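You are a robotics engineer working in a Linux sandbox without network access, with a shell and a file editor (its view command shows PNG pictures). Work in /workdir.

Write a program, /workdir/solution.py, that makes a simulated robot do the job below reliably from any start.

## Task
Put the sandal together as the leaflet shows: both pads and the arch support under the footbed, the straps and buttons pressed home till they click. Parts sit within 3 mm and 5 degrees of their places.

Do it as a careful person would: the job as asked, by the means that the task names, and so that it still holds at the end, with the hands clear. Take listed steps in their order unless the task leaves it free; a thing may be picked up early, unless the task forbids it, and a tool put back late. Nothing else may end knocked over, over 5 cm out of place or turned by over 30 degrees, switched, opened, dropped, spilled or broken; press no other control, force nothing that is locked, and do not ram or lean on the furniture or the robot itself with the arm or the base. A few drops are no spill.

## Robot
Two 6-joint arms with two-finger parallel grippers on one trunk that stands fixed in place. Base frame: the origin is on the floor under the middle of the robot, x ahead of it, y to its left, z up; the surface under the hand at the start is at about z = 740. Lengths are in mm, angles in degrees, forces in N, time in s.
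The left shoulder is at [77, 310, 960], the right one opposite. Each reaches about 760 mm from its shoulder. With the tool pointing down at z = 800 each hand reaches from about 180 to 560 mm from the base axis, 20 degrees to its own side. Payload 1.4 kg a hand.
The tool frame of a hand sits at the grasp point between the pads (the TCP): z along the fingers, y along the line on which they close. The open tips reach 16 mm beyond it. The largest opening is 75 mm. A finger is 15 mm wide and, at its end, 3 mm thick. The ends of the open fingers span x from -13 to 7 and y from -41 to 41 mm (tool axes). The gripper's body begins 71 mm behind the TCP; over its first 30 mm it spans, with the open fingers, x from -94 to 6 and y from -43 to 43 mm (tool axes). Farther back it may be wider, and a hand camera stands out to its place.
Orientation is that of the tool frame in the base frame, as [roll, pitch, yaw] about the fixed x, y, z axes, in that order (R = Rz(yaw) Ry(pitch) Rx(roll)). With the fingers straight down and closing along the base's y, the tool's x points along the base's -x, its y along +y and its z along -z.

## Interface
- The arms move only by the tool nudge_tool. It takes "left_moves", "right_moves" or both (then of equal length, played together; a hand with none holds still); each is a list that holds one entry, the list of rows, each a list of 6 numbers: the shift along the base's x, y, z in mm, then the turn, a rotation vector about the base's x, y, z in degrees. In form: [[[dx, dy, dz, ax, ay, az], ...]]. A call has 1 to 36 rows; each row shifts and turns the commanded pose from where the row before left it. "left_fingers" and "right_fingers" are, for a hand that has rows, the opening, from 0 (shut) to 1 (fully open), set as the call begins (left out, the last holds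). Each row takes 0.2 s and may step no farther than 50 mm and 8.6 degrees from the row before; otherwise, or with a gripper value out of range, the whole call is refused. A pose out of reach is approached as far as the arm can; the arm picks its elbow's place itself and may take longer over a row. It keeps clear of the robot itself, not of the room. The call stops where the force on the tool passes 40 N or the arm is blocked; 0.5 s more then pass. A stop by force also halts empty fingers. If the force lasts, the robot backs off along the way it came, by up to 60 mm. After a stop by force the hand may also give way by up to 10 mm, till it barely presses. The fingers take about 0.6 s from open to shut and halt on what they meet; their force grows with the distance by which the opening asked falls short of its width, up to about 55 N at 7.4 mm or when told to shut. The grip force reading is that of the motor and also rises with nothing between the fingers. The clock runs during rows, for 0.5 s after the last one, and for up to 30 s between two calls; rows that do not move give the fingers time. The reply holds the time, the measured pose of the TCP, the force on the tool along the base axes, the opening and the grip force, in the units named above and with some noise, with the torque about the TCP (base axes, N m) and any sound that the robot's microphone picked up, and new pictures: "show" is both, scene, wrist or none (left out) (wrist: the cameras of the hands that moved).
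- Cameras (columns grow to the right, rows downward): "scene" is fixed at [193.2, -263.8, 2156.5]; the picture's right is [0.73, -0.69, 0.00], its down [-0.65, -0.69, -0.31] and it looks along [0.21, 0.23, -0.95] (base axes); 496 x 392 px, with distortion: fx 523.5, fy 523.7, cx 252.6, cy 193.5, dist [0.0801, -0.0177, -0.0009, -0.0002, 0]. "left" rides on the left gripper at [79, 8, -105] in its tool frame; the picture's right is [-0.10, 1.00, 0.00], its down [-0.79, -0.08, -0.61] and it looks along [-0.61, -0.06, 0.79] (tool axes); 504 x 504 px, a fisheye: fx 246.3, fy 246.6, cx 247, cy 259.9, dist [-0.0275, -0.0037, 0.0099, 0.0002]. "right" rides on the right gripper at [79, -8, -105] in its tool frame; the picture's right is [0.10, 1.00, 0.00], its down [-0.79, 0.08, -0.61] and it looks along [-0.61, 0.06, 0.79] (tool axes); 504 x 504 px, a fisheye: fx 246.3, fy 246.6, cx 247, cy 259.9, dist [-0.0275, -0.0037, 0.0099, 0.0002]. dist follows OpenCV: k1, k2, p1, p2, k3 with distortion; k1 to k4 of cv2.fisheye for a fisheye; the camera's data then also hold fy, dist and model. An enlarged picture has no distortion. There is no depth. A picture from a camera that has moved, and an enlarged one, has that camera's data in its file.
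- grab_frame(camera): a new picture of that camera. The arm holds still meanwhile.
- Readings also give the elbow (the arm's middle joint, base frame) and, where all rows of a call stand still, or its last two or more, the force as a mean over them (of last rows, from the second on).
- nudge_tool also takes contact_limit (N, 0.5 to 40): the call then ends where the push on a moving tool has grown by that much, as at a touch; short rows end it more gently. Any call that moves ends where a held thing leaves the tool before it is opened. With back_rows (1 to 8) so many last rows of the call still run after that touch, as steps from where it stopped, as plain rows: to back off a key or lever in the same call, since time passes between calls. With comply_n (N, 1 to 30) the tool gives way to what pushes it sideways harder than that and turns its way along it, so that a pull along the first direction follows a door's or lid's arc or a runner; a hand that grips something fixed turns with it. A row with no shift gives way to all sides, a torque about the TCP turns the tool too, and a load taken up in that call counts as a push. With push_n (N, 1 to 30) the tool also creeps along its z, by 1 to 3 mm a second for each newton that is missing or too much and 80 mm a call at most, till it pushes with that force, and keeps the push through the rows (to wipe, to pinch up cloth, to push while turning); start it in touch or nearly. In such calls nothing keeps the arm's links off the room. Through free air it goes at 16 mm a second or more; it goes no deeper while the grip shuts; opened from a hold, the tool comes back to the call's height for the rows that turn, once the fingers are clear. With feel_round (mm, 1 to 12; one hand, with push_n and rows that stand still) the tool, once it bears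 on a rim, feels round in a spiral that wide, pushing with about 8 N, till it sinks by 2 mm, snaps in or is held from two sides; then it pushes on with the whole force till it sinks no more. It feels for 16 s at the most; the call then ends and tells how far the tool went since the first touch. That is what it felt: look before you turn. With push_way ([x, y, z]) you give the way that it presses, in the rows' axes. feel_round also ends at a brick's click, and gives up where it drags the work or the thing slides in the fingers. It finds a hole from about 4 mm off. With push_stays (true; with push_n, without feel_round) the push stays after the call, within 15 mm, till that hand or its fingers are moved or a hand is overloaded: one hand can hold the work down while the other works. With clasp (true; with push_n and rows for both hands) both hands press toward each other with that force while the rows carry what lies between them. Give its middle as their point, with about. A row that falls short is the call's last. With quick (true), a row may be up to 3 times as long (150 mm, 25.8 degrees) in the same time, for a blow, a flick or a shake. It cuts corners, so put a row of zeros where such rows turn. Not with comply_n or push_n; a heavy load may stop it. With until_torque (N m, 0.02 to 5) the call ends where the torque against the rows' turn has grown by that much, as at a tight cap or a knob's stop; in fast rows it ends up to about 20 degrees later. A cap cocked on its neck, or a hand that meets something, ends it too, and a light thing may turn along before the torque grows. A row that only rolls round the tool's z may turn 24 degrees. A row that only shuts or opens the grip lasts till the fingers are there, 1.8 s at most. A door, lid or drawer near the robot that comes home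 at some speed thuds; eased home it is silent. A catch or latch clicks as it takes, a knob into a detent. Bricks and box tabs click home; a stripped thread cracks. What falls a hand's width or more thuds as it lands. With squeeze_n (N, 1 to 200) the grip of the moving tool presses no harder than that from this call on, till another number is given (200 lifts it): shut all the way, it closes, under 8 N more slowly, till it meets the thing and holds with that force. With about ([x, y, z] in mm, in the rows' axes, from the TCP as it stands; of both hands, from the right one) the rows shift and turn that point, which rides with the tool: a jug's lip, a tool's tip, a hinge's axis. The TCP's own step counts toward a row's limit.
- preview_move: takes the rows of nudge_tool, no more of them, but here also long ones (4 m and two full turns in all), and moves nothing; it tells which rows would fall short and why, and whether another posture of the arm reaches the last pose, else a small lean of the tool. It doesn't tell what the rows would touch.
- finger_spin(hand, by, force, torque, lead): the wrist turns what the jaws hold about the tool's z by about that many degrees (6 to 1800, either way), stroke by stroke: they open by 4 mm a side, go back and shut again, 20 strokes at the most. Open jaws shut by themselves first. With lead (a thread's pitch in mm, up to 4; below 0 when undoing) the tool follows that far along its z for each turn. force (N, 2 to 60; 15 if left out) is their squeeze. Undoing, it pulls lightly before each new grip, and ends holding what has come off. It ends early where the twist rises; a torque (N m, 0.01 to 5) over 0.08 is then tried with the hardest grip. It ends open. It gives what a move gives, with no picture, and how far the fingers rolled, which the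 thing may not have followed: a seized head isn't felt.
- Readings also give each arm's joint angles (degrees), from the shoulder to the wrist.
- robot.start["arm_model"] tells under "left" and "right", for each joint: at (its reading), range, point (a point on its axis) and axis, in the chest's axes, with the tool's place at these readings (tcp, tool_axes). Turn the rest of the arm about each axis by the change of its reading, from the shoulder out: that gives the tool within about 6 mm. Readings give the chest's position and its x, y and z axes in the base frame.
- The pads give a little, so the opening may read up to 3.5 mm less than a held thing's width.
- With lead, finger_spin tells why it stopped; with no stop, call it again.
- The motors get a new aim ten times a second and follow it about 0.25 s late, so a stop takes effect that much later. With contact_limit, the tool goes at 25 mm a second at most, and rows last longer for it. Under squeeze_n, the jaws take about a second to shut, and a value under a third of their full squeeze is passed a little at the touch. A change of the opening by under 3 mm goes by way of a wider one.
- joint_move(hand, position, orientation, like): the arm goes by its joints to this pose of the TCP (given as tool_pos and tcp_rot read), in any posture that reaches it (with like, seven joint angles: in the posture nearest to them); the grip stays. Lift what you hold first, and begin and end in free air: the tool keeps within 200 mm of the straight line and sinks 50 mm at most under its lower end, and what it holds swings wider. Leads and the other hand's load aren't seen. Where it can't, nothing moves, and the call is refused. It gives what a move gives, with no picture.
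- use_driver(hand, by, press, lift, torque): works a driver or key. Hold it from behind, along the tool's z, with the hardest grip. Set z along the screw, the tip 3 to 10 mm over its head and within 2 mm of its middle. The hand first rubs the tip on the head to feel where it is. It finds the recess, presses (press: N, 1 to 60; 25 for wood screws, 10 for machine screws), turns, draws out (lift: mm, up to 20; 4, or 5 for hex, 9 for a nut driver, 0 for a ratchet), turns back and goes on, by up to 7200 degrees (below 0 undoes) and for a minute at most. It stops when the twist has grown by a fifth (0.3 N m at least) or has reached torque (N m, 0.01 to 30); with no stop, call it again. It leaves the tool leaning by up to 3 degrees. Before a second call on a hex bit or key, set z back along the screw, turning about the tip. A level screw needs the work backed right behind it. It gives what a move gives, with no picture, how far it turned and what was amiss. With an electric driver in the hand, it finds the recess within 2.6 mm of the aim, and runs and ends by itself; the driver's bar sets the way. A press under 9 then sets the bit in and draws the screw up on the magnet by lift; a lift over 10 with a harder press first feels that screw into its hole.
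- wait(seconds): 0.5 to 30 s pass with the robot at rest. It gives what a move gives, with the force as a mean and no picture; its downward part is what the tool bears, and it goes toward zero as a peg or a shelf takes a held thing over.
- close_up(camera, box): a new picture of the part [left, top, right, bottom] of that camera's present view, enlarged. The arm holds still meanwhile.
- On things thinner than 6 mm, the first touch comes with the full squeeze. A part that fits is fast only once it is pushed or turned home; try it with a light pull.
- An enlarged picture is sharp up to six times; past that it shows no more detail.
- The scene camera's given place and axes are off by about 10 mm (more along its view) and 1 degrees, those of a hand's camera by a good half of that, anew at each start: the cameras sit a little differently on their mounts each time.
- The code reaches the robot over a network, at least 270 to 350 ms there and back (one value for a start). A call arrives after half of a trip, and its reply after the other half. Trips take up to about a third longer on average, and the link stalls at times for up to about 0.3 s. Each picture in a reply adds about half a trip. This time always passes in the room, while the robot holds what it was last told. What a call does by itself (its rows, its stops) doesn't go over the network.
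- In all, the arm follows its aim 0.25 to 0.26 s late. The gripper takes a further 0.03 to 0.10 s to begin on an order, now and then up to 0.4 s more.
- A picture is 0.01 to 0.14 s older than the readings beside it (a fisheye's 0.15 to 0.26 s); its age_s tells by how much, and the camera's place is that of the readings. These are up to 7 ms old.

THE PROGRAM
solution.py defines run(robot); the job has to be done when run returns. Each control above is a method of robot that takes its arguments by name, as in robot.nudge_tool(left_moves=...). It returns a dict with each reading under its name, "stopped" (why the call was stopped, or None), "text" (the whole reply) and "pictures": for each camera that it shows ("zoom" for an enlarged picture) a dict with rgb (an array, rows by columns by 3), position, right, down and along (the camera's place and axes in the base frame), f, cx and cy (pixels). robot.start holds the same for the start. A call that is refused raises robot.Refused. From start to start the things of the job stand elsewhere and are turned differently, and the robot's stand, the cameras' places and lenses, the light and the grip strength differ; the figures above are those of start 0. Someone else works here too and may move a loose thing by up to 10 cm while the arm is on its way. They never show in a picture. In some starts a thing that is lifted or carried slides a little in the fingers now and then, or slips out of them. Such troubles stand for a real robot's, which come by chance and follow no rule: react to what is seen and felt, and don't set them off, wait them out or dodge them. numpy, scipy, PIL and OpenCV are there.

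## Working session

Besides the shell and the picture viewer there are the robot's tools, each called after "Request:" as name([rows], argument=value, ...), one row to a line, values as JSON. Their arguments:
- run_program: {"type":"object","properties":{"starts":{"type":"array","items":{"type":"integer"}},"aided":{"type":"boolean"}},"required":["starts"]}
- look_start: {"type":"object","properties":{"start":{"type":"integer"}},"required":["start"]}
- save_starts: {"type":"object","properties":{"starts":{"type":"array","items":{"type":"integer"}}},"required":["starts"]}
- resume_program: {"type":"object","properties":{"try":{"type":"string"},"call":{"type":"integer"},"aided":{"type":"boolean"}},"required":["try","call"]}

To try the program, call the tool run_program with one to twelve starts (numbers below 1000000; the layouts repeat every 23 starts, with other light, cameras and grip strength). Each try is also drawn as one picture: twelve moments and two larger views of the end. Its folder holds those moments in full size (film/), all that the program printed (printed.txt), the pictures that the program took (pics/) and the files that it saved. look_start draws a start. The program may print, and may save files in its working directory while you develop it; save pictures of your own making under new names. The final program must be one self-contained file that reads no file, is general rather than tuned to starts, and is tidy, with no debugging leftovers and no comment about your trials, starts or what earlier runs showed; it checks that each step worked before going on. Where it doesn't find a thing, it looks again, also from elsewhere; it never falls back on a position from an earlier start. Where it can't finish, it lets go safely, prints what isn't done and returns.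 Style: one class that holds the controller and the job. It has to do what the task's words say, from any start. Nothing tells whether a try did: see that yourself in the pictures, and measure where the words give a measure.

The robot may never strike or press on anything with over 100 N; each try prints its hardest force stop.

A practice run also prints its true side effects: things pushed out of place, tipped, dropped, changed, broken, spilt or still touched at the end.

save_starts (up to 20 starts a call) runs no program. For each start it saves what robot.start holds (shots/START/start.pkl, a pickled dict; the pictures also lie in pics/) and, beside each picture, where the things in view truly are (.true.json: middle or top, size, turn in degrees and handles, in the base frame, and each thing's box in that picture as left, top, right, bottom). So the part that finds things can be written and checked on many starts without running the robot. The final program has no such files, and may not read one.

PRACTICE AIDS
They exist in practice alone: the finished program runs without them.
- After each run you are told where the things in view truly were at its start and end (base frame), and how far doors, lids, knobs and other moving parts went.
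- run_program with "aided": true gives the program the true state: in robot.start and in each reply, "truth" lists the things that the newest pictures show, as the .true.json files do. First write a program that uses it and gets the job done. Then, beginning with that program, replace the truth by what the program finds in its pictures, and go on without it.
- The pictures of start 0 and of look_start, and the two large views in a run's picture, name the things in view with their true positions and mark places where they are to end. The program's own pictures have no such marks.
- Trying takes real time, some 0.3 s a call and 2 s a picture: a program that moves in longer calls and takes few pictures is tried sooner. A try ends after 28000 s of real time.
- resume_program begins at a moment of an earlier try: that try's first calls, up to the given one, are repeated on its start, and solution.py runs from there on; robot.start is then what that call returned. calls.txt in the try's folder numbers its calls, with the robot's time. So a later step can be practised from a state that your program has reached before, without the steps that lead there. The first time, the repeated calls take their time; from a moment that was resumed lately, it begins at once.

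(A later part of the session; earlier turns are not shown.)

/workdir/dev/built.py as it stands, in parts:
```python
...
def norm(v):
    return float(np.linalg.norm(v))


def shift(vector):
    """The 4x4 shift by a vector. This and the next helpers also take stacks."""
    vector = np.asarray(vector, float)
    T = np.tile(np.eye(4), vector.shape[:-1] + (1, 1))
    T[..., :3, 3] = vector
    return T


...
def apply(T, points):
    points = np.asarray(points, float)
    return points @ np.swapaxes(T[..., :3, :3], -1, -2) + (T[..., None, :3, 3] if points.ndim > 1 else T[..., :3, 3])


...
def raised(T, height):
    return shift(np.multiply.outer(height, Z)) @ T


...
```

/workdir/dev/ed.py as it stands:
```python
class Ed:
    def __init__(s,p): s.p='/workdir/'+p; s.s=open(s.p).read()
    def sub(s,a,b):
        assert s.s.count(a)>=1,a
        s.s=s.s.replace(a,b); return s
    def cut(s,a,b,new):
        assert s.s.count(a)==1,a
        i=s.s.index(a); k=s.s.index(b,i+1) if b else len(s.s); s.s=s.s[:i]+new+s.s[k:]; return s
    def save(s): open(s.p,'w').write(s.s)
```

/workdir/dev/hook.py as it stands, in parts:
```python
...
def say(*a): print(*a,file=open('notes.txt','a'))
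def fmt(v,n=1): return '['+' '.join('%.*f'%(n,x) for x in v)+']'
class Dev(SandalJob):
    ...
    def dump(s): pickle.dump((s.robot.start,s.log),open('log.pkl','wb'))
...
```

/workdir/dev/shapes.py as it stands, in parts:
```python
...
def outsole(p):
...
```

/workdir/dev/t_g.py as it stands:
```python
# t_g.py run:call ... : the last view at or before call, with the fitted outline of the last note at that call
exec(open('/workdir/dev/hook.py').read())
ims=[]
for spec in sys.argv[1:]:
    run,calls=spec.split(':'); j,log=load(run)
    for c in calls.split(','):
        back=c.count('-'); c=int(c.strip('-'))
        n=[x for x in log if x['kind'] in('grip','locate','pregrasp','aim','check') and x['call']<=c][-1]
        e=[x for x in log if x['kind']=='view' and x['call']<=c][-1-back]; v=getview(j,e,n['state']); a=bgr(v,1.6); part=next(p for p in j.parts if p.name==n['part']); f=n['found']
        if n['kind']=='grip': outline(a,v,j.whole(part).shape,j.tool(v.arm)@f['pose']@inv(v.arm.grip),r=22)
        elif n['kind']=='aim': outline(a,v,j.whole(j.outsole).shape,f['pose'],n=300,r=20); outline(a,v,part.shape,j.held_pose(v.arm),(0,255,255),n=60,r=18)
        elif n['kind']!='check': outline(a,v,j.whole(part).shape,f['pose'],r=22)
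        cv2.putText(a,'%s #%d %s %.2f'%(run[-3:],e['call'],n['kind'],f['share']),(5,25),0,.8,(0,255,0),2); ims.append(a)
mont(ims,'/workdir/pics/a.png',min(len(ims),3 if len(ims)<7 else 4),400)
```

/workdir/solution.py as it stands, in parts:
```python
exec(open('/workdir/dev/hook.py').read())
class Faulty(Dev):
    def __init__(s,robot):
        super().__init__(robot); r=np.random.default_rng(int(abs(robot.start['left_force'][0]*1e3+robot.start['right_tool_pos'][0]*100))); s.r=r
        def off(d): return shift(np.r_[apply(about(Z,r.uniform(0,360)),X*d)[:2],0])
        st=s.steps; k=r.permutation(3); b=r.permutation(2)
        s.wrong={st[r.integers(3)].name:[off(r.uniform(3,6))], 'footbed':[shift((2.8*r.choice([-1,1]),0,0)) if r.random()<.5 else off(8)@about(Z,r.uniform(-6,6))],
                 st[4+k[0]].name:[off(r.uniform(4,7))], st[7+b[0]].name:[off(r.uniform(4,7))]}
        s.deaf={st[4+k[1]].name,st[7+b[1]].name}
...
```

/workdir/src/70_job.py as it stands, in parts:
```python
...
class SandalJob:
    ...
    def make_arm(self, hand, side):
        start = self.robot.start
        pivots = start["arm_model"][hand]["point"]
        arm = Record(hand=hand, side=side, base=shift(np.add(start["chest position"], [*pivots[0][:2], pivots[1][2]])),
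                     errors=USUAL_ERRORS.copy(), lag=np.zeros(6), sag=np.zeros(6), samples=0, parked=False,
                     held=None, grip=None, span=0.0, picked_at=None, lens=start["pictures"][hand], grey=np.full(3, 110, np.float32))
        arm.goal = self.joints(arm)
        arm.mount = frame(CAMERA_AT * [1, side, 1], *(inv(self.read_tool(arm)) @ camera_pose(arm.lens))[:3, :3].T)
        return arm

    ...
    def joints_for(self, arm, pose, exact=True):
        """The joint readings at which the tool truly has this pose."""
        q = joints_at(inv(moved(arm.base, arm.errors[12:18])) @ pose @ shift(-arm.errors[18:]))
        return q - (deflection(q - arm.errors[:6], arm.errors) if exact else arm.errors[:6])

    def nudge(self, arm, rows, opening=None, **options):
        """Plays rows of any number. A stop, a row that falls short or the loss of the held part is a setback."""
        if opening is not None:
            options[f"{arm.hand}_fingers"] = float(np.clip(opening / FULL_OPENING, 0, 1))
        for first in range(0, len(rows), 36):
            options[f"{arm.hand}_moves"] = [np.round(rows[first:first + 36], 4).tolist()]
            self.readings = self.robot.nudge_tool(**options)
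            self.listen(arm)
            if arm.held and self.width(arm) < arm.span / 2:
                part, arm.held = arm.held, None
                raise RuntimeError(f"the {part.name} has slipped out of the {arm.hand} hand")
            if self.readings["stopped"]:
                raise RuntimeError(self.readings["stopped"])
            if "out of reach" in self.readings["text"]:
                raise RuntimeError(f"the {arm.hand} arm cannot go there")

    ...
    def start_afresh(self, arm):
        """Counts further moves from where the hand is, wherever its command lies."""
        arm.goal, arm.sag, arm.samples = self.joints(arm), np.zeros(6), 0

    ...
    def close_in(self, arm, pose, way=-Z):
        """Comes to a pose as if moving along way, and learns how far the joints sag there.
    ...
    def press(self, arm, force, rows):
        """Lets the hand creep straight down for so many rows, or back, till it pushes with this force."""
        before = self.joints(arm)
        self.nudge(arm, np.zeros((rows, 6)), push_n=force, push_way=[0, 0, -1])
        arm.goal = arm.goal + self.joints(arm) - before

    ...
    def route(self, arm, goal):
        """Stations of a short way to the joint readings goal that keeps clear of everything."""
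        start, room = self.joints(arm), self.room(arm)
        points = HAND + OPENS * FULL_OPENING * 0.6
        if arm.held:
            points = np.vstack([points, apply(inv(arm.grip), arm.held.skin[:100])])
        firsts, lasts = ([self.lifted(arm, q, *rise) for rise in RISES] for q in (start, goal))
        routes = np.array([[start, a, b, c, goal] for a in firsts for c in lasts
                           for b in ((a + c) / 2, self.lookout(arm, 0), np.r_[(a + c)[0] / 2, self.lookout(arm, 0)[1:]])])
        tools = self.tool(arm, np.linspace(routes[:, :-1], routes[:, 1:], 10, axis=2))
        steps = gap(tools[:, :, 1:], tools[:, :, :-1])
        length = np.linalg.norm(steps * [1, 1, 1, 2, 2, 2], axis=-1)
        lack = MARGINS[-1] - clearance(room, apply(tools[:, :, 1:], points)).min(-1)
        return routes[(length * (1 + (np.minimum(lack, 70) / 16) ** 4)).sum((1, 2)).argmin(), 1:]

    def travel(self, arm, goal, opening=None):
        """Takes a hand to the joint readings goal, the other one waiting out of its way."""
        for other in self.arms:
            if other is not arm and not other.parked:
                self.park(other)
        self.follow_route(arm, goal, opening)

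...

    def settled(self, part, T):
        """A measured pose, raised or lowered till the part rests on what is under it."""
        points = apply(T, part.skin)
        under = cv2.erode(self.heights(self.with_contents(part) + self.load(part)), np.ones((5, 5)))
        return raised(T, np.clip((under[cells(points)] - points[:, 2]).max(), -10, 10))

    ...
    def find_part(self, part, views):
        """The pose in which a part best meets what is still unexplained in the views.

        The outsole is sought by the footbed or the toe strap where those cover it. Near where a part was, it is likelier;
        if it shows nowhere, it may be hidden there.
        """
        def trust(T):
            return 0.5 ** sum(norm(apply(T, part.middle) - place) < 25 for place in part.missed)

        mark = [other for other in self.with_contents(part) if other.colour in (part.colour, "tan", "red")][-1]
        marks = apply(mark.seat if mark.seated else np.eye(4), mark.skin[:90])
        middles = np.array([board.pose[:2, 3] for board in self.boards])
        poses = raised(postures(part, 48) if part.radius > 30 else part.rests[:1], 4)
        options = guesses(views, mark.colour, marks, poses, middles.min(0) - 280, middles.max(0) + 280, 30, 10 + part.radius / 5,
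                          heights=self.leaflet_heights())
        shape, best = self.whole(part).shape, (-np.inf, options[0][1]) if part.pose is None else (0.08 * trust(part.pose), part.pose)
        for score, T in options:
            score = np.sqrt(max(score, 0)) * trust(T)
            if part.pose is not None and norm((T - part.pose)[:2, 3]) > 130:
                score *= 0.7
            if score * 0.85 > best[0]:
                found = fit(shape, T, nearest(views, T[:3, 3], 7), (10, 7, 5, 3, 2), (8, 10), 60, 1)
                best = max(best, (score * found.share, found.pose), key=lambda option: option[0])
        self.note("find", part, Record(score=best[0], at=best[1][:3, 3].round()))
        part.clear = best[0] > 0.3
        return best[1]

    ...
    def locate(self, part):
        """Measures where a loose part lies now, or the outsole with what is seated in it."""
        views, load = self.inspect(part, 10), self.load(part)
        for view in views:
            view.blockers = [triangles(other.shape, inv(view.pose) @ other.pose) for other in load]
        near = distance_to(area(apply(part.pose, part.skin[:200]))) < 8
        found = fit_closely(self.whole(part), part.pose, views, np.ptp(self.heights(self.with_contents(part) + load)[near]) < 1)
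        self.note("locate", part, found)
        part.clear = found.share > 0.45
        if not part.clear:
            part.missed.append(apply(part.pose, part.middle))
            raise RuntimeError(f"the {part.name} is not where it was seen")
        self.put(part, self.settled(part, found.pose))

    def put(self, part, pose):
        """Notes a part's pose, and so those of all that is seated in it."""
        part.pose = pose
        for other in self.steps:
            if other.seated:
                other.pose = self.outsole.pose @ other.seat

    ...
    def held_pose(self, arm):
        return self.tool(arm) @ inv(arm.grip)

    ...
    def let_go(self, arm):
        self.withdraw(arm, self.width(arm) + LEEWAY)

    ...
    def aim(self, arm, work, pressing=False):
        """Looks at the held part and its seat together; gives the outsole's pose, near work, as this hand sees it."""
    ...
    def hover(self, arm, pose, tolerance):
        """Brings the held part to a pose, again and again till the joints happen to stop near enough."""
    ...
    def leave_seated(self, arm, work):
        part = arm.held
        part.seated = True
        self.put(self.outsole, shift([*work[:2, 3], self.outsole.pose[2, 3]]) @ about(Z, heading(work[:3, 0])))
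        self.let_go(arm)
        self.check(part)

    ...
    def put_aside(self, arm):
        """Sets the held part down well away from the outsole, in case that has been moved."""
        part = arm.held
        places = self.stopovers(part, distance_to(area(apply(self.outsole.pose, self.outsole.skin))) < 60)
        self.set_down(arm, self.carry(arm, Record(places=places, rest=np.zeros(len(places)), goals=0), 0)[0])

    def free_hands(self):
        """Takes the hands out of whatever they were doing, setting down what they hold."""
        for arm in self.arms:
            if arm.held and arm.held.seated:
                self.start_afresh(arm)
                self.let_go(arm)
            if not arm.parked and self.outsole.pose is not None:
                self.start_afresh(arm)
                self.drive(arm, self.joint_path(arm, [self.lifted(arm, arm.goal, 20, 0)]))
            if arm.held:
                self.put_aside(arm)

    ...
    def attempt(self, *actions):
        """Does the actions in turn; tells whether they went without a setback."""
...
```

```bash
cd /workdir; cat src/20_solid.py src/40_arm.py
```

```text
# ---------------------------------------------------------------- solids and their outlines

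def loft(rings, caps=(True, True), sign=1, crease=None, vagueness=0.0, recess=False):
    """A skin through rings of equally many points, as vertices, triangles and edges.

    sign tells whether the skin shows more (1) or less (-1) of the part's tint than what lies
    beyond its edges, 2 that it differs in brightness either way, and 0 that it only hides things.
    A recess begins at its rim and is seen from inside. The edges of ring number crease count
    even where they are no silhouette, in searches that reach farther than their vagueness.
    """
    rings = np.asarray(rings, float)
    r, n = rings.shape[:2]
    V = rings.reshape(-1, 3)
    at = np.arange(r * n).reshape(r, n)
    after = np.roll(at, -1, 1)
    quads = np.stack([at[:-1], after[:-1], after[1:], at[1:]], -1)
    normal = unit(np.cross(V[quads[..., 2]] - V[quads[..., 0]], V[quads[..., 3]] - V[quads[..., 1]]))
    middle = V[quads].mean(2)
    ends = [unit(np.cross(V[at[k]], V[after[k]]).sum(0)) for k in (0, -1)]
    along = np.sign(ends[0] @ (rings[1].mean(0) - rings[0].mean(0))) or 1.0
    side = -along if recess else along
    first = np.tile(-ends[0] * along, (1, n, 1))
    last = np.tile(ends[1] * side, (1, n, 1))
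    normals = np.concatenate([first, normal * side, last])
    inward = [rings[k] + np.cross(ends[k], V[after[k]] - rings[k]) * s for k, s in ((0, 1 - 2 * recess), (-1, 1))]
    middles = np.concatenate([inward[0][None], middle, inward[1][None]])

    def pairs(faces):
        return np.concatenate([np.stack([faces[:-1], faces[1:]], 2).reshape(-1, 2, 3),
                               np.stack([np.roll(faces[1:-1], 1, 1), faces[1:-1]], 2).reshape(-1, 2, 3)])

    edges = np.concatenate([np.stack([at, after], -1).reshape(-1, 2), np.stack([at[:-1], at[1:]], -1).reshape(-1, 2)])
    way = unit(V[edges[:, 1]] - V[edges[:, 0]])[:, None]
    into = pairs(middles) - V[edges[:, :1]]
    into = unit(into - way * (into * way).sum(-1, keepdims=True))
    quads = quads.reshape(-1, 4)
    faces = [quads[:, :3], quads[:, [0, 2, 3]]]
    i = np.arange(n // 2)
    for k, cap in zip((0, -1), caps):
        if cap and not recess:
            faces += [at[k][np.c_[i, i + 1, n - 1 - i]], at[k][np.c_[i + 1, n - 2 - i, n - 1 - i]]]
    creased = np.full(len(edges), np.inf)
    if crease is not None:
        creased[at[crease]] = vagueness
    signs = np.full(len(edges), sign)
    if recess:
        signs[(r - 1) * n:] = 0
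    return Record(V=V, triangles=np.concatenate(faces), edges=edges, normals=pairs(normals), into=into,
                  crease=creased, sign=signs)


def joined(shapes):
    first = np.cumsum([0] + [len(shape.V) for shape in shapes])
    return Record(**{key: np.concatenate([getattr(shape, key) + k if key in ("triangles", "edges") else getattr(shape, key)
                                          for shape, k in zip(shapes, first)]) for key in vars(shapes[0])})


def solid(tint, *lofts):
    """Lofts joined to a shape of one tint, which weighs the logarithms of red, green and blue."""
    shape = joined(lofts)
    shape.tint = np.tile(np.float32(tint), (len(shape.edges), 1))
    return shape


def placed(T, shape):
    R = T[:3, :3].T
    return Record(**{**vars(shape), "V": apply(T, shape.V), "normals": shape.normals @ R, "into": shape.into @ R})


def triangles(shape, T):
    return apply(T, shape.V)[shape.triangles]


def prism(outline, levels, **options):
    """A loft of a counter-clockwise outline, drawn in by inset at each (z, inset) of levels."""
    ahead = unit(np.roll(outline, -1, 0) - outline)
    both = ahead + np.roll(ahead, 1, 0)
    inward = both[:, ::-1] * [-1, 1] / (both * ahead).sum(1, keepdims=True)
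    return loft([np.c_[outline + inward * inset, np.full(len(outline), z)] for z, inset in levels], **options)


def circle(radius, centre=(0, 0), n=32):
    a = np.arange(n) * 2 * np.pi / n
    return np.c_[np.cos(a), np.sin(a)] * radius + centre


def oblong(length, width, radius=0.0, centre=(0, 0)):
    corners = np.array([(1, 1), (-1, 1), (-1, -1), (1, -1)]) * (np.array([length, width]) / 2 - radius)
    a = np.radians(np.arange(4)[:, None] * 90 + np.linspace(0, 90, 6 if radius else 1))
    return (corners[:, None] + radius * np.stack([np.cos(a), np.sin(a)], -1)).reshape(-1, 2) + centre


def smooth(points, pieces):
    """A closed spline through points."""
    points = np.vstack([points, points[:1]])
    s = np.r_[0, np.cumsum(np.linalg.norm(np.diff(points, axis=0), axis=1) ** 0.5)]
    at = np.interp(np.arange((len(s) - 1) * pieces) / pieces, np.arange(len(s)), s)
    return CubicSpline(s, points, bc_type="periodic")(at)


def skin(shape, spacing=1.3):
    """Points spread evenly over a shape, in random order."""
    chance = np.random.default_rng(0)
    corners = shape.V[shape.triangles]
    area = np.linalg.norm(np.cross(corners[:, 1] - corners[:, 0], corners[:, 2] - corners[:, 0]), axis=1) / 2
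    picked = chance.choice(len(area), min(int(area.sum() / spacing ** 2), 30000), p=area / area.sum())
    return np.einsum("nk,nkj->nj", chance.dirichlet([1, 1, 1], len(picked)), corners[picked])


def hidden(points, faces, margin=0.8):
    """Which points lie behind one of the triangles; all is given in a camera's axes."""
    out = np.zeros(len(points), bool)
    faces = faces[(faces[..., 2] > 5).all(1)]
    flat = faces[..., :2] / faces[..., 2:]
    p = points[:, :2] / np.maximum(points[:, 2:], 1)
    low, high = flat.min(1), flat.max(1)
    i, j = np.nonzero((p[:, :1] >= low[:, 0]) & (p[:, :1] <= high[:, 0]) & (p[:, 1:] >= low[:, 1]) & (p[:, 1:] <= high[:, 1]))
    d = flat[j] - p[i, None]
    w = d[:, [1, 2, 0], 0] * d[:, [2, 0, 1], 1] - d[:, [1, 2, 0], 1] * d[:, [2, 0, 1], 0]
    w = w / (w.sum(1, keepdims=True) + 1e-15)
    nearness = (w / faces[j, :, 2]).sum(1)
    out[i[(w > 0).all(1) & (nearness * (points[i, 2] - margin) > 1)]] = True
    return out


def contour(shape, T, view, count=260, reach=1.0):
    """Points on the visible edges of a shape whose pose is T in the axes of the view's camera."""
    a, b = shape.V[shape.edges[:, 0]], shape.V[shape.edges[:, 1]]
    front = (shape.normals * (inv(T)[:3, 3] - a)[:, None]).sum(-1) > 0
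    e = np.flatnonzero(((front[:, 0] != front[:, 1]) | ((shape.crease < reach) & front.all(1))) & (shape.sign != 0))
    size = np.array(view.cam["rgb"].shape[1::-1])
    ends = [np.clip(project(view.cam, apply(T, p[e])), 0, size) for p in (a, b)]
    run = np.r_[0, np.cumsum(np.linalg.norm(ends[0] - ends[1], axis=1))]
    s = np.arange(0.7, run[-1], max(1.5, run[-1] / count))
    k = np.searchsorted(run, s) - 1
    t, e = ((s - run[k]) / (run[k + 1] - run[k]))[:, None], e[k]
    P = a[e] + t * (b[e] - a[e])
    seen = apply(T, P)
    u = project(view.cam, seen)
    along = unit(project(view.cam, apply(T, P + 0.1 * unit(b[e] - a[e]))) - u)
    inside = project(view.cam, apply(T, P + 0.1 * shape.into[e, 1 - front[e, 0]])) - u
    n = along[:, ::-1] * [1, -1]
    n *= -np.sign((n * inside).sum(1, keepdims=True))
    keep = (u > 3).all(1) & (u < size - 4).all(1) & (seen[:, 2] > 10)
    if keep.any():
        beside = rays(view.cam, u + n * view.cam["f"] * 0.25 / np.maximum(seen[:, 2:], 10))
        keep &= ~hidden(beside * np.linalg.norm(seen, axis=1, keepdims=True), triangles(shape, T))
        for other in view.blockers:
            keep &= ~hidden(seen, other, 0.3)
        if view.mask is not None:
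            col, row = np.clip(u, 0, size - 1).astype(int).T
            keep &= view.mask[row, col] == 0
    return Record(P=P[keep], u=u[keep], n=n[keep], sign=shape.sign[e][keep], tint=shape.tint[e][keep])


def find_edges(view, outline, reach):
    """How far out along each normal the picture has the edge, and how clear that is (0 to 1)."""
    s = np.arange(-reach - 3, reach + 3.1, 0.5)
    along = outline.n[:, ::-1] * [1, -1]
    line = outline.u[:, None] + outline.n[:, None] * s[:, None]
    rgb = np.mean([sample(view.rgb, line + along[:, None] * d) for d in (-1, 0, 1)], 0)
    change = np.log((rgb[:, 4:-8] + 6) / (rgb[:, 8:-4] + 6))
    fall, sign = (change * outline.tint[:, None]).sum(-1), outline.sign[:, None]
    fall = np.where(sign == 2, np.abs(change.mean(-1)), fall * sign)
    fall = np.minimum(fall, 0.35 + 0.3 * fall)
    best = np.argmax(fall * (1 - 0.6 * (s[6:-6] / (reach + 0.5)) ** 2), 1)
    rows = np.arange(len(best))[:, None]
    near = rgb[rows, best[:, None] + np.arange(13)]
    mix = (near * (near[:, 1:4].mean(1) - near[:, 9:12].mean(1))[:, None]).sum(-1)
    slope = np.maximum(mix[:, 2:-4] - mix[:, 4:-2], 0)
    slope = np.maximum(slope - 0.4 * slope.max(1, keepdims=True), 1e-9)
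    offset = s[best + 6] + (slope * np.arange(-1.5, 1.6, 0.5)).sum(1) / slope.sum(1)
    return offset, np.clip((fall[rows[:, 0], best] - 0.03) / 0.15, 0, 1)


def make_view(cam, pose, blockers=(), mask=None):
    """A picture with its camera's pose, and what hides things in it (triangles or a mask)."""
    return Record(cam=cam, pose=pose, rgb=cam["rgb"], blockers=list(blockers), mask=mask)


# ---------------------------------------------------------------- the arms

# An arm has the joints: azimuth, shoulder, elbow, wrist pitch, wrist side and roll.
AXES = np.array([Z, Y, Y, Y, X, Z])
LINKS = np.array([(0, 0, 0), (20, 0, 0), (0, 0, 264), (0, 0, 252.2), (0, 0, 73.7), (0, 0, 0), (43.9, 0, 166.8)])
LOW = np.array([-120, -60, 23, -74.2, -70, -118])
HIGH = np.array([120, 118, 155, 101.8, 70, 118])
FRICTION = np.array([0.12, 0.36, 0.08, 0.55, 0.48, 0.6])  # how far a joint trails its command
RUN_UP = np.array([0.4, 1.0, 1.0, 1.2, 0.8, 0.8])

# An arm's errors, usual values and spreads: joint offsets, sag, pose of the base, place of the tool.
USUAL_ERRORS = np.r_[0, 0, 0, 0, 0, 0, 0, 0.13, 0.02, 0.72, 1.47, 0.28, 0, 0, -1, 0, -0.85, 0, 0, 0.3, -1.9]
ERROR_SPREAD = np.r_[0.8, 0.8, 1.1, 1.5, 2, 2.5, 0.01, 0.1, 0.15, 0.25, 0.3, 0.3, 5, 4, 2.5, 0.3, 0.3, 0.2, 0.7, 0.7, 1]


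def chain(q):
    """The frames of the six joints and of the tool, in the axes of the arm's base."""
    q = np.asarray(q, float)
    frames = [np.eye(4)]
    for k in range(6):
        frames.append(frames[-1] @ shift(LINKS[k]) @ about(AXES[k], q[..., k]))
    return np.stack(frames[1:] + [frames[-1] @ shift(LINKS[6])], -3)


def joints_at(T):
    """The joint angles for a tool pose in the axes of the arm's base; out of reach, the elbow is straight."""
    x, y, z = np.moveaxis(apply(T, -LINKS[6]), -1, 0)
    azimuth = np.arctan2(y, x)
    c, s = np.cos(azimuth)[..., None], np.sin(azimuth)[..., None]
    out, across = c * T[..., 0, :3] + s * T[..., 1, :3], c * T[..., 1, :3] - s * T[..., 0, :3]
    pitch = np.arctan2(out[..., 2], T[..., 2, 2]) % (2 * np.pi)
    upper, fore, wrist = LINKS[2:5, 2]
    r, z = np.hypot(x, y) - LINKS[1, 0] - wrist * np.sin(pitch), z - wrist * np.cos(pitch)
    elbow = np.arccos(np.clip((r * r + z * z - upper ** 2 - fore ** 2) / (2 * upper * fore), -1, 1))
    shoulder = np.arctan2(r, z) - np.arctan2(fore * np.sin(elbow), upper + fore * np.cos(elbow))
    return np.degrees(np.stack([azimuth, shoulder, elbow, pitch - shoulder - elbow,
                                -np.arcsin(np.clip(across[..., 2], -1, 1)),
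                                np.arctan2(across[..., 0], across[..., 1])], -1))


def strain(q):
    """A cost that grows toward the joints' limits and is infinite past them."""
    spare = np.minimum(q - LOW, HIGH - q)
    return np.where(spare.min(-1) > 1, np.maximum(0, 1 - spare / [15, 15, 28, 15, 15, 20]) ** 2 @ [6, 6, 10, 6, 6, 6], np.inf)


def deflection(q, errors):
    """How far the true joint angles lie from those read: a constant and a sag under the hand's weight."""
    frames = chain(q)
    lever = apply(frames[..., 6, :, :], (-30, 0, -110))[..., None, :] - frames[..., :6, :3, 3]
    axes = np.einsum("...kij,kj->...ki", frames[..., :6, :3, :3], AXES)
    return errors[..., :6] + errors[..., 6:12] * np.cross(lever, axes)[..., 2] / 100


def true_tool(base, q, errors):
    return moved(base, errors[..., 12:18]) @ chain(q + deflection(q, errors))[..., 6, :, :] @ shift(errors[..., 18:])


# ---------------------------------------------------------------- the hands (tool axes)

# Sections of a finger: z, x toward the camera, x away from it, and y of the outer and inner face past the opening.
FINGER = np.array([(16, 2.7, -1.2, 2.7, 0), (14.15, 7.3, -3.7, 2.2, -0.3), (8, 7.6, -9.5, 3.25, -0.3),
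                   (0, 7.6, -16.3, 4.6, -0.3), (-8, 7.5, -23.4, 6.1, 0.1), (-16, 8, -30.5, 7.75, 0.6),
                   (-26, 8, -41, 12, 1), (-38, 8.1, -52, 16.9, 1.4), (-50, 9.5, -66, 21.5, 2)])
CAMERA_AT = np.array([79.2, 7.9, -104.8])
FULL_OPENING = 75.0


def finger_rings(width):
    return np.array([[[(x, side * (width / 2 + y), z) for x, y in ((near, inner), (near, outer), (far, (inner + outer) / 2), (far, inner))]
                      for z, near, far, outer, inner in FINGER] for side in (1, -1)])


def finger_shape(width):
    shape = solid(BRIGHT, *(loft(rings, sign=-1) for rings in finger_rings(width)))
    x, _, z = shape.V[shape.edges].min(1).T
    shape.sign[(z < -45) | ((z < -20) & (x < -20))] = 0
    return shape


def box(low, high, spacing):
    """Points on the surface of a box."""
    axes = [np.linspace(a, b, max(2, round((b - a) / spacing) + 1)) for a, b in zip(low, high)]
    points = np.stack(np.meshgrid(*axes), -1).reshape(-1, 3)
    return points[((points == low) | (points == high)).any(1)]


def ball(radius):
    """Points on a sphere."""
    return unit(box((-1, -1, -1), (1, 1, 1), 1)) * radius


def hand_pieces(width):
    """Convex clouds of points that cover a hand: finger tips and roots, body, motor and camera."""
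    rings = finger_rings(width)
    foot = np.array([(x, width / 2 + y, z) for x in (-96, 9) for y in (0, 27) for z in (-54, -68)])
    lens = [(x, y, z) for x, z in ((72, -112), (87, -99), (105, -116), (90, -130)) for y in (-20, 0, 20)]
    return [*rings[:, :6].reshape(2, -1, 3), *rings[:, 5:].reshape(2, -1, 3), foot, foot * [1, -1, 1],
            box((-94, -45, -95), (8, 45, -62), 30), box((-76, -30, -170), (-12, 30, -95), 30), np.array(lens)]


def hand_points():
    """Points on a shut hand, and which way each goes as it opens."""
    rings = finger_rings(0)[0]
    between = [(rings[k] + rings[k + 1]) / 2 for k in range(2, 8)]
    flanks = [(rings[k, [0, 1]] + rings[k, [3, 2]]) / 2 for k in range(3, 9)]
    finger = np.vstack([*rings, *between, *flanks, box((-96, 0, -56), (9, 27, -54), 22)[::2]])
    body = np.vstack([box((-94, -45, -95), (8, 45, -62), 24), *hand_pieces(0)[-2:]])
    return np.vstack([finger, finger * [1, -1, 1], body]), np.repeat([Y, -Y, 0 * Y], [len(finger)] * 2 + [len(body)], 0) / 2


def arm_balls(frames):
    """The middles of balls that cover an arm from the shoulder to the wrist."""
    shoulder, elbow, wrist, middle = (frames[..., k, None, :3, 3] for k in (1, 2, 3, 4))
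    t = np.linspace(0, 1, 6)[:-1, None]
    return np.concatenate([shoulder + (elbow - shoulder) * t, elbow + (wrist - elbow) * t, wrist, middle], -2)


HAND, OPENS = hand_points()
ARM_RADIUS = 48
CHEST = np.array([(-100, -442, -150), (160, 442, -105)])  # the plate that bears the arms, from the chest's origin
```

```bash
cd /workdir; cat runs/033_start319/printed.txt; grep -n "bins\|#.*snap\|thud" runs/033_start319/notes.txt | cut -c1-170 | tail -50
```

```text
Setback: the fingers have missed the button of the instep strap.
Setback: the button of the instep strap has slipped out of the right hand.
The sandal is put together.
164:#341 bins locate d[4.3 0.9 5.7 8.2 45.4 0.7] tilt 39 share=0.92 merit=493.00
165:#341 bins plan  hand=1 k=41 cost=16.43 ease=0.75 skew=8.82
166:#344 bins pregrasp d[0.8 -1.9 2.5 -0.9 0.5 2.7] tilt 39 share=0.88 merit=105.11
167:#348 bins closed w 0.0 off=[ 0.9 -1.1  1.  -0.1 -0.1 -0. ] opening=31.06
169:#386 bins find  score=0.48 at=[ 495. -406.  743.]
182:#408 bins locate d[4.3 0.6 -2.2 -174.1 5.0 -15.6] tilt 180 share=0.81 merit=503.59
183:#408 bins plan  hand=1 k=122 cost=40.95 ease=1.47 skew=0.00
184:#411 bins pregrasp d[-2.5 -0.4 -0.2 -0.1 0.7 -0.1] tilt 179 share=0.99 merit=138.43
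185:#415 bins closed w 18.8 off=[ 0.2  0.2 -1.2  0.  -0.2 -0.2] opening=29.99
186:#417 bins grip [-0.2 0.2 0.2 -0.7 -0.6 -0.1] share=0.99 merit=178.42
187:#417 bins place  place=311 goals=1 cost=37.35
188:     #418 stopped in row 19 (right hand): the held thing left the tool; the commanded pose is now the measured one thud
190:#453 bins find  score=0.38 at=[229. 138. 748.]
203:#476 bins locate d[1.3 0.6 -8.0 -78.9 154.7 -12.4] tilt 179 share=0.88 merit=607.08
204:#476 bins plan  hand=0 k=122 cost=41.44 ease=2.27 skew=0.00
205:#479 bins pregrasp d[2.4 -1.6 1.7 0.1 -0.0 -0.2] tilt 179 share=0.99 merit=137.34
206:#483 bins closed w 18.9 off=[-0.5  2.4 -0.1 -0.2 -0.3  0.3] opening=29.99
207:#485 bins grip [-0.5 -0.0 1.4 1.1 -3.1 0.6] share=0.98 merit=176.00
208:#485 bins place  place=287 goals=1 cost=40.99
209:#488 bins grip [-0.3 0.0 0.4 0.2 -0.2 0.1] share=0.98 merit=175.00
210:#490 bins down [0.3 -0.6 -0.7 -0.7 0.1 0.5] F[1 1 1]
211:#490 bins leave  opening=42.90 nearness=[27. 37. 49.] costs=[0. 0. 0.]
212:#497 bins locate d[6.9 3.2 -3.1 -4.6 165.6 12.1] tilt 90 share=0.76 merit=298.76
213:#497 bins plan  hand=1 k=107 cost=19.53 ease=0.01 skew=0.00
214:#501 bins pregrasp d[-2.7 0.0 -0.9 -2.6 0.3 1.1] tilt 87 share=0.91 merit=114.00
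215:#505 bins closed w 18.6 off=[ 0.7  0.2  0.7 -0.1 -0.   0.1] opening=29.99
216:#507 bins grip [-0.7 0.2 -0.1 -0.2 0.5 0.1] share=1.00 merit=145.00
217:#507 bins place  place=120 goals=1 cost=18.36
218:#510 bins grip [-0.3 0.1 0.2 0.2 0.8 0.2] share=1.00 merit=146.00
219:#512 bins down [-3.1 -0.3 -1.4 0.5 0.9 -0.3] F[0 -5 8]
220:#512 bins leave  opening=42.60 nearness=[25. 35. 46.] costs=[0. 0. 0.]
221:#519 bins locate d[-1.4 -4.0 -1.9 29.6 -18.7 -117.6] tilt 0 share=0.90 merit=416.45
222:#519 bins plan  hand=1 k=45 cost=1.70 ease=1.67 skew=0.00
223:#522 bins pregrasp d[-1.7 0.8 1.0 0.9 -0.1 0.6] tilt 1 share=0.91 merit=115.54
224:#526 bins closed w 18.7 off=[-0.4  0.7  0.3 -0.2 -0.1  0.1] opening=29.97
225:#528 bins grip [-0.3 0.1 -0.1 -0.6 -0.9 0.1] share=1.00 merit=149.00
226:#528 bins place  place=0 goals=1 cost=0.00
227:#532 bins grip [-0.1 0.0 0.0 0.3 0.4 0.1] share=0.80 merit=111.06
228:#532 bins aim [-0.7 2.2 -0.5 -0.1 0.3 -0.0] share=0.82 merit=128.15
229:#535 bins grip [0.0 0.1 0.2 0.3 -0.5 0.2] share=0.93 merit=161.86
230:#535 bins aim [0.9 2.8 -1.1 -0.1 1.5 -0.1] share=0.73 merit=82.71
231:#536 bins ready [0.6 -0.4 9.3 -0.0 -0.3 0.0] F[-1 -0 2]
232:     #537  snap
233:#537 bins touch [-0.9 0.7 -1.7 0.5 0.2 -0.1] F[-6 -4 10]
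234:#545 bins align  share=0.71 merit=48.00
235:#545 bins align  share=0.77 merit=68.09
236:#545 bins check  off=0.80 share=0.90
244:#563 bins align  share=0.71 merit=51.47
245:#563 bins align  share=0.76 merit=62.27
246:#563 bins check  off=0.83 share=0.86
```

```bash
cd /workdir; python dev/t_g.py 034_start322:$(grep "bins check" runs/034_start322/notes.txt | head -2 | sed 's/^#\([0-9]*\).*/\1/' | paste -sd,) 034_start324:$(grep "bins check" runs/034_start324/notes.txt | head -2 | sed 's/^#\([0-9]*\).*/\1/' | paste -sd,) 034_start323:710,715; grep "bins" runs/034_start322/notes.txt | tail -22 | cut -c1-150
```

```text
#829 bins grip [0.3 0.0 -0.3 0.1 -0.4 0.0] share=0.81 merit=119.00
#829 bins aim [2.6 0.9 0.1 -0.4 0.4 -0.0] share=0.68 merit=75.68
#838 bins align  share=0.66 merit=38.95
#838 bins align  share=0.69 merit=41.35
#838 bins check  off=5.50 share=0.13
#844 bins align  share=0.74 merit=61.00
#844 bins align  share=0.68 merit=23.00
#844 bins check  off=8.81 share=0.53
#879 bins find  score=0.14 at=[ 469. -113.  748.]
#897 bins locate d[1.4 5.2 57.1 24.5 14.6 -165.8] tilt 20 share=0.41 merit=-78.18
#932 bins find  score=0.09 at=[ 618. -362.  744.]
#954 bins locate d[-7.2 -0.3 25.9 1.7 72.1 -1.6] tilt 87 share=0.36 merit=-193.05
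#989 bins find  score=0.14 at=[ 603. -462.  744.]
#1012 bins locate d[-5.3 6.3 21.6 140.5 -17.2 -96.0] tilt 102 share=0.43 merit=-86.15
#1047 bins find  score=0.13 at=[ 518. -366.  744.]
#1069 bins locate d[-2.0 2.8 22.8 2.9 72.3 -1.3] tilt 93 share=0.54 merit=48.98
#1069 bins plan  hand=1 k=116 cost=39.87 ease=6.34 skew=0.00
#1072 bins pregrasp d[-3.1 -2.9 1.3 0.0 0.4 1.1] tilt 93 share=0.25 merit=-70.43
#1107 bins find  score=0.14 at=[ 520. -271.  745.]
#1129 bins locate d[0.4 -2.3 -0.2 3.1 65.4 -3.2] tilt 88 share=0.44 merit=-61.95
#1164 bins find  score=0.13 at=[ 621. -268.  750.]
#1186 bins locate d[1.7 1.7 -3.3 -9.8 78.9 -27.0] tilt 71 share=0.33 merit=-192.96
```

View /workdir/pics/a.png

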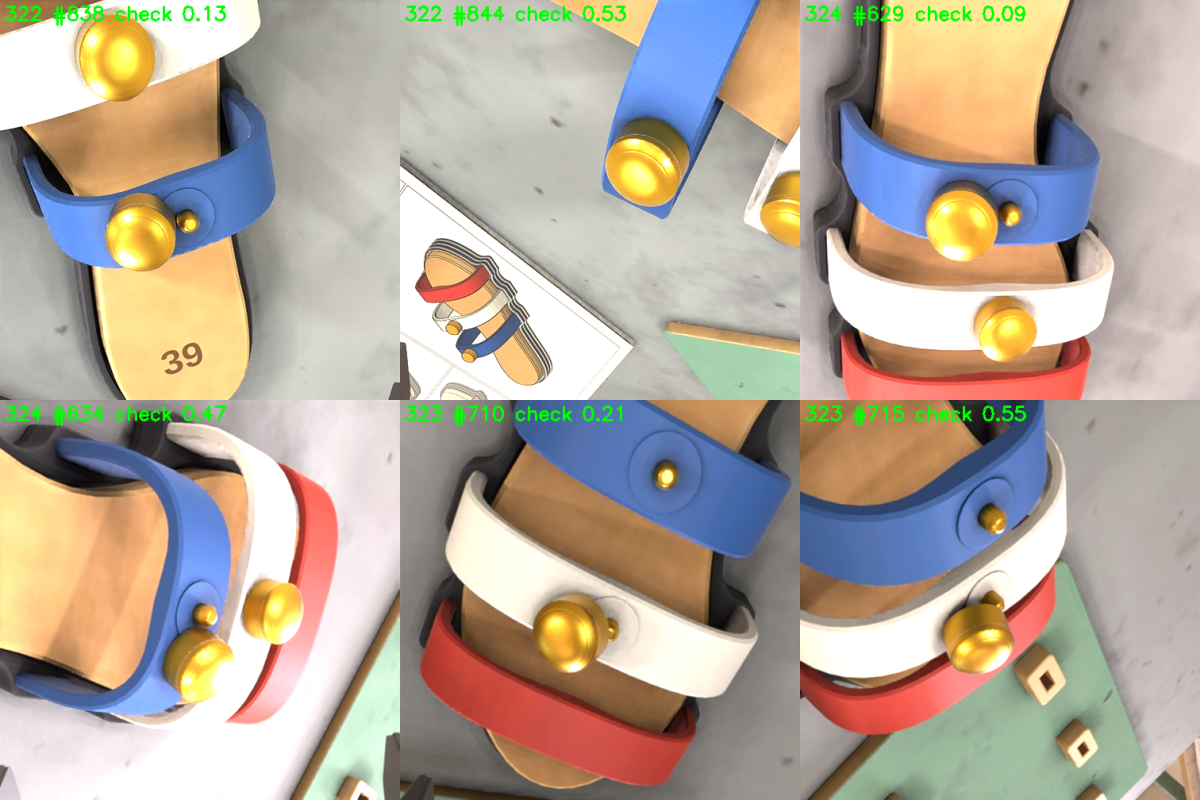

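```bash
cd /workdir; cp -r src dev/src_before_035; python - <<'EOF'
import sys; sys.path.insert(0,'dev')
from ed import Ed
e=Ed('src/70_job.py')
e.sub('''                part, arm.held = arm.held, None
                raise RuntimeError(f"the {part.name} has slipped''','''                part, arm.held = arm.held, None
                self.put(part, self.settled(part, self.held_pose(arm), np.inf))
                raise RuntimeError(f"the {part.name} has slipped''')
e.sub('''    def settled(self, part, T):
        """A measured pose, raised or lowered till the part rests on what is under it."""''','''    def settled(self, part, T, fall=10):
        """A pose, raised a little or lowered by up to fall till the part rests on what is under it."""''')
e.sub('''.max(), -10, 10))''','''.max(), -fall, 10))''')
e.sub('''        if it shows nowhere, it may be hidden there.
        """
        def trust(T):
            return 0.5 ** sum(norm(apply(T, part.middle) - place) < 25 for place in part.missed)

''','''        if it shows nowhere, it may be hidden there. A part that was left on top of a strap is first sought there.
        """
        def trust(T):
            return 0.5 ** sum(norm(apply(T, part.middle) - place) < 25 for place in part.missed)

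        if part.pose is not None and apply(part.pose, part.skin)[:, 2].min() > TABLE + 45 and trust(part.pose) == 1:
            return part.pose
''')
e.sub('''        part.clear = found.share > 0.45
        if not part.clear:''','''        mistaken = any(other.seated and other.colour == part.colour and norm((other.pose - found.pose)[:3, 3]) < 15 for other in self.steps)
        part.clear = found.share > 0.45 and not mistaken
        if not part.clear:''')
e.sub('''samples=0, parked=False,
''','''samples=0, parked=False, stuck=False,
''')
e.sub('''        """Takes the hands out of whatever they were doing, setting down what they hold."""
        for arm in self.arms:
            if arm.held and arm.held.seated:
                self.start_afresh(arm)
                self.let_go(arm)
''','''        """Takes the hands out of whatever they were doing, setting down what they hold; where that has failed, on the spot."""
        for arm in self.arms:
            if arm.held and arm.stuck:
                self.attempt(*[lambda: self.press(arm, 6, 25)] * 3)
            if arm.held and (arm.held.seated or arm.stuck):
                self.start_afresh(arm)
                self.let_go(arm)
''')
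e.sub('''            if arm.held:
                self.put_aside(arm)
''','''            if arm.held:
                arm.stuck = True
                self.put_aside(arm)
            arm.stuck = False
''')
e.save()
EOF
diff dev/src_before_035/70_job.py src/70_job.py; cat dev/lib.py
```

```text
34c34
<                      errors=USUAL_ERRORS.copy(), lag=np.zeros(6), sag=np.zeros(6), samples=0, parked=False,
---
>                      errors=USUAL_ERRORS.copy(), lag=np.zeros(6), sag=np.zeros(6), samples=0, parked=False, stuck=False,
70a71
>                 self.put(part, self.settled(part, self.held_pose(arm), np.inf))
236,237c237,238
<     def settled(self, part, T):
<         """A measured pose, raised or lowered till the part rests on what is under it."""
---
>     def settled(self, part, T, fall=10):
>         """A pose, raised a little or lowered by up to fall till the part rests on what is under it."""
240c241
<         return raised(T, np.clip((under[cells(points)] - points[:, 2]).max(), -10, 10))
---
>         return raised(T, np.clip((under[cells(points)] - points[:, 2]).max(), -fall, 10))
433c434
<         if it shows nowhere, it may be hidden there.
---
>         if it shows nowhere, it may be hidden there. A part that was left on top of a strap is first sought there.
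437a439,440
>         if part.pose is not None and apply(part.pose, part.skin)[:, 2].min() > TABLE + 45 and trust(part.pose) == 1:
>             return part.pose
498c501,502
<         part.clear = found.share > 0.45
---
>         mistaken = any(other.seated and other.colour == part.colour and norm((other.pose - found.pose)[:3, 3]) < 15 for other in self.steps)
>         part.clear = found.share > 0.45 and not mistaken
986c990
<         """Takes the hands out of whatever they were doing, setting down what they hold."""
---
>         """Takes the hands out of whatever they were doing, setting down what they hold; where that has failed, on the spot."""
988c992,994
<             if arm.held and arm.held.seated:
---
>             if arm.held and arm.stuck:
>                 self.attempt(*[lambda: self.press(arm, 6, 25)] * 3)
>             if arm.held and (arm.held.seated or arm.stuck):
994a1001
>                 arm.stuck = True
995a1003
>             arm.stuck = False
import os; os.environ["OMP_NUM_THREADS"]=os.environ["OPENBLAS_NUM_THREADS"]="1"
import sys,pickle,glob,time,json,os
for _f in sorted(glob.glob('/workdir/src/*.py')): exec(compile(open(_f).read(),_f,'exec'))
np.set_printoptions(precision=2,suppress=True,linewidth=200)
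sys.path.insert(0,'/workdir')
from mont import mont
```

```bash
cd /workdir; python - <<'EOF'
import sys; sys.path.insert(0,'dev')
from ed import Ed
e=Ed('src/70_job.py')
e.sub('''                self.attempt(*[lambda: self.press(arm, 6, 25)] * 3)''','''                self.attempt(lambda: self.press(arm, 6, 100))''')
e.sub('''                part, arm.held = arm.held, None
                self.put(part, self.settled(part, self.held_pose(arm), np.inf))
''','''                part, arm.held, arm.held_clear = arm.held, None, None
                self.put(part, self.settled(part, self.held_pose(arm), np.inf))
''')
e.sub('''                part, arm.held, arm.held_clear = arm.held, None, None
                self.put(part, self.settled(part, self.held_pose(arm), np.inf))
''','''                part, arm.held = arm.held, None
                part.clear = False
                self.put(part, self.settled(part, self.held_pose(arm), np.inf))
''')
e.save()
EOF
cat > dev/sol_faults2.py <<'EOF'
exec(open('/workdir/dev/hook.py').read())
class Faulty(Dev):
    def __init__(s,robot):
        super().__init__(robot); r=np.random.default_rng(int(abs(robot.start['left_force'][0]*1e3+robot.start['right_tool_pos'][0]*100))); s.r=r
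        st=s.steps; b=r.permutation(2)
        s.wrong={st[7+b[0]].name:[shift((r.uniform(-1,1),r.choice([-1,1])*r.uniform(4,7),0))]}
        s.slip={st[7+b[1]].name:[shift((r.uniform(-1,1),r.choice([-1,1])*r.uniform(12,15),0))]}
        s.jam=[st[r.integers(7)].name]; s.jamming=0
    def put_aside(s,arm):
        if s.jamming: s.jamming=0; print('FAULT put_aside'); raise RuntimeError('fake jam')
        return super().put_aside(arm)
    def lift(s,arm,reached):
        super().lift(arm,reached)
        if arm.held.name in s.jam: s.jam=[]; s.jamming=1; say('FAULT jam',arm.held.name); raise RuntimeError('fake '+arm.held.name)
    def seat(s,arm,fold):
        part=arm.held; slip=bool(s.slip.get(part.name))
        if not s.wrong.get(part.name) and not slip: return super().seat(arm,fold)
        D=(s.slip if slip else s.wrong)[part.name].pop(); say('FAULT',part.name,fmt(D[:3,3])); print('FAULT',part.name,'slip' if slip else 'off'); work=s.outsole.pose
        over=lambda h: raised(work@part.seat@D@fold,part.entry+h)
        s.travel(arm,s.joints_for(arm,over(26)@arm.grip)); s.close_in(arm,over(18)@arm.grip); s.close_in(arm,over(8)@arm.grip)
        work=s.aim(arm,work); s.hover(arm,over(4),1); s.press(arm,4,6)
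        if not slip: return s.leave_seated(arm,work)
        pose=s.held_pose(arm); s.let_go(arm); part.clear=False; s.put(part,s.settled(part,raised(pose,10),np.inf)); raise RuntimeError('fake slip')
def run(robot):
    j=Faulty(robot)
    try: j.run()
    finally: j.dump()
EOF
cp dev/sol_faults2.py solution.py
```

```text
(no output)
```

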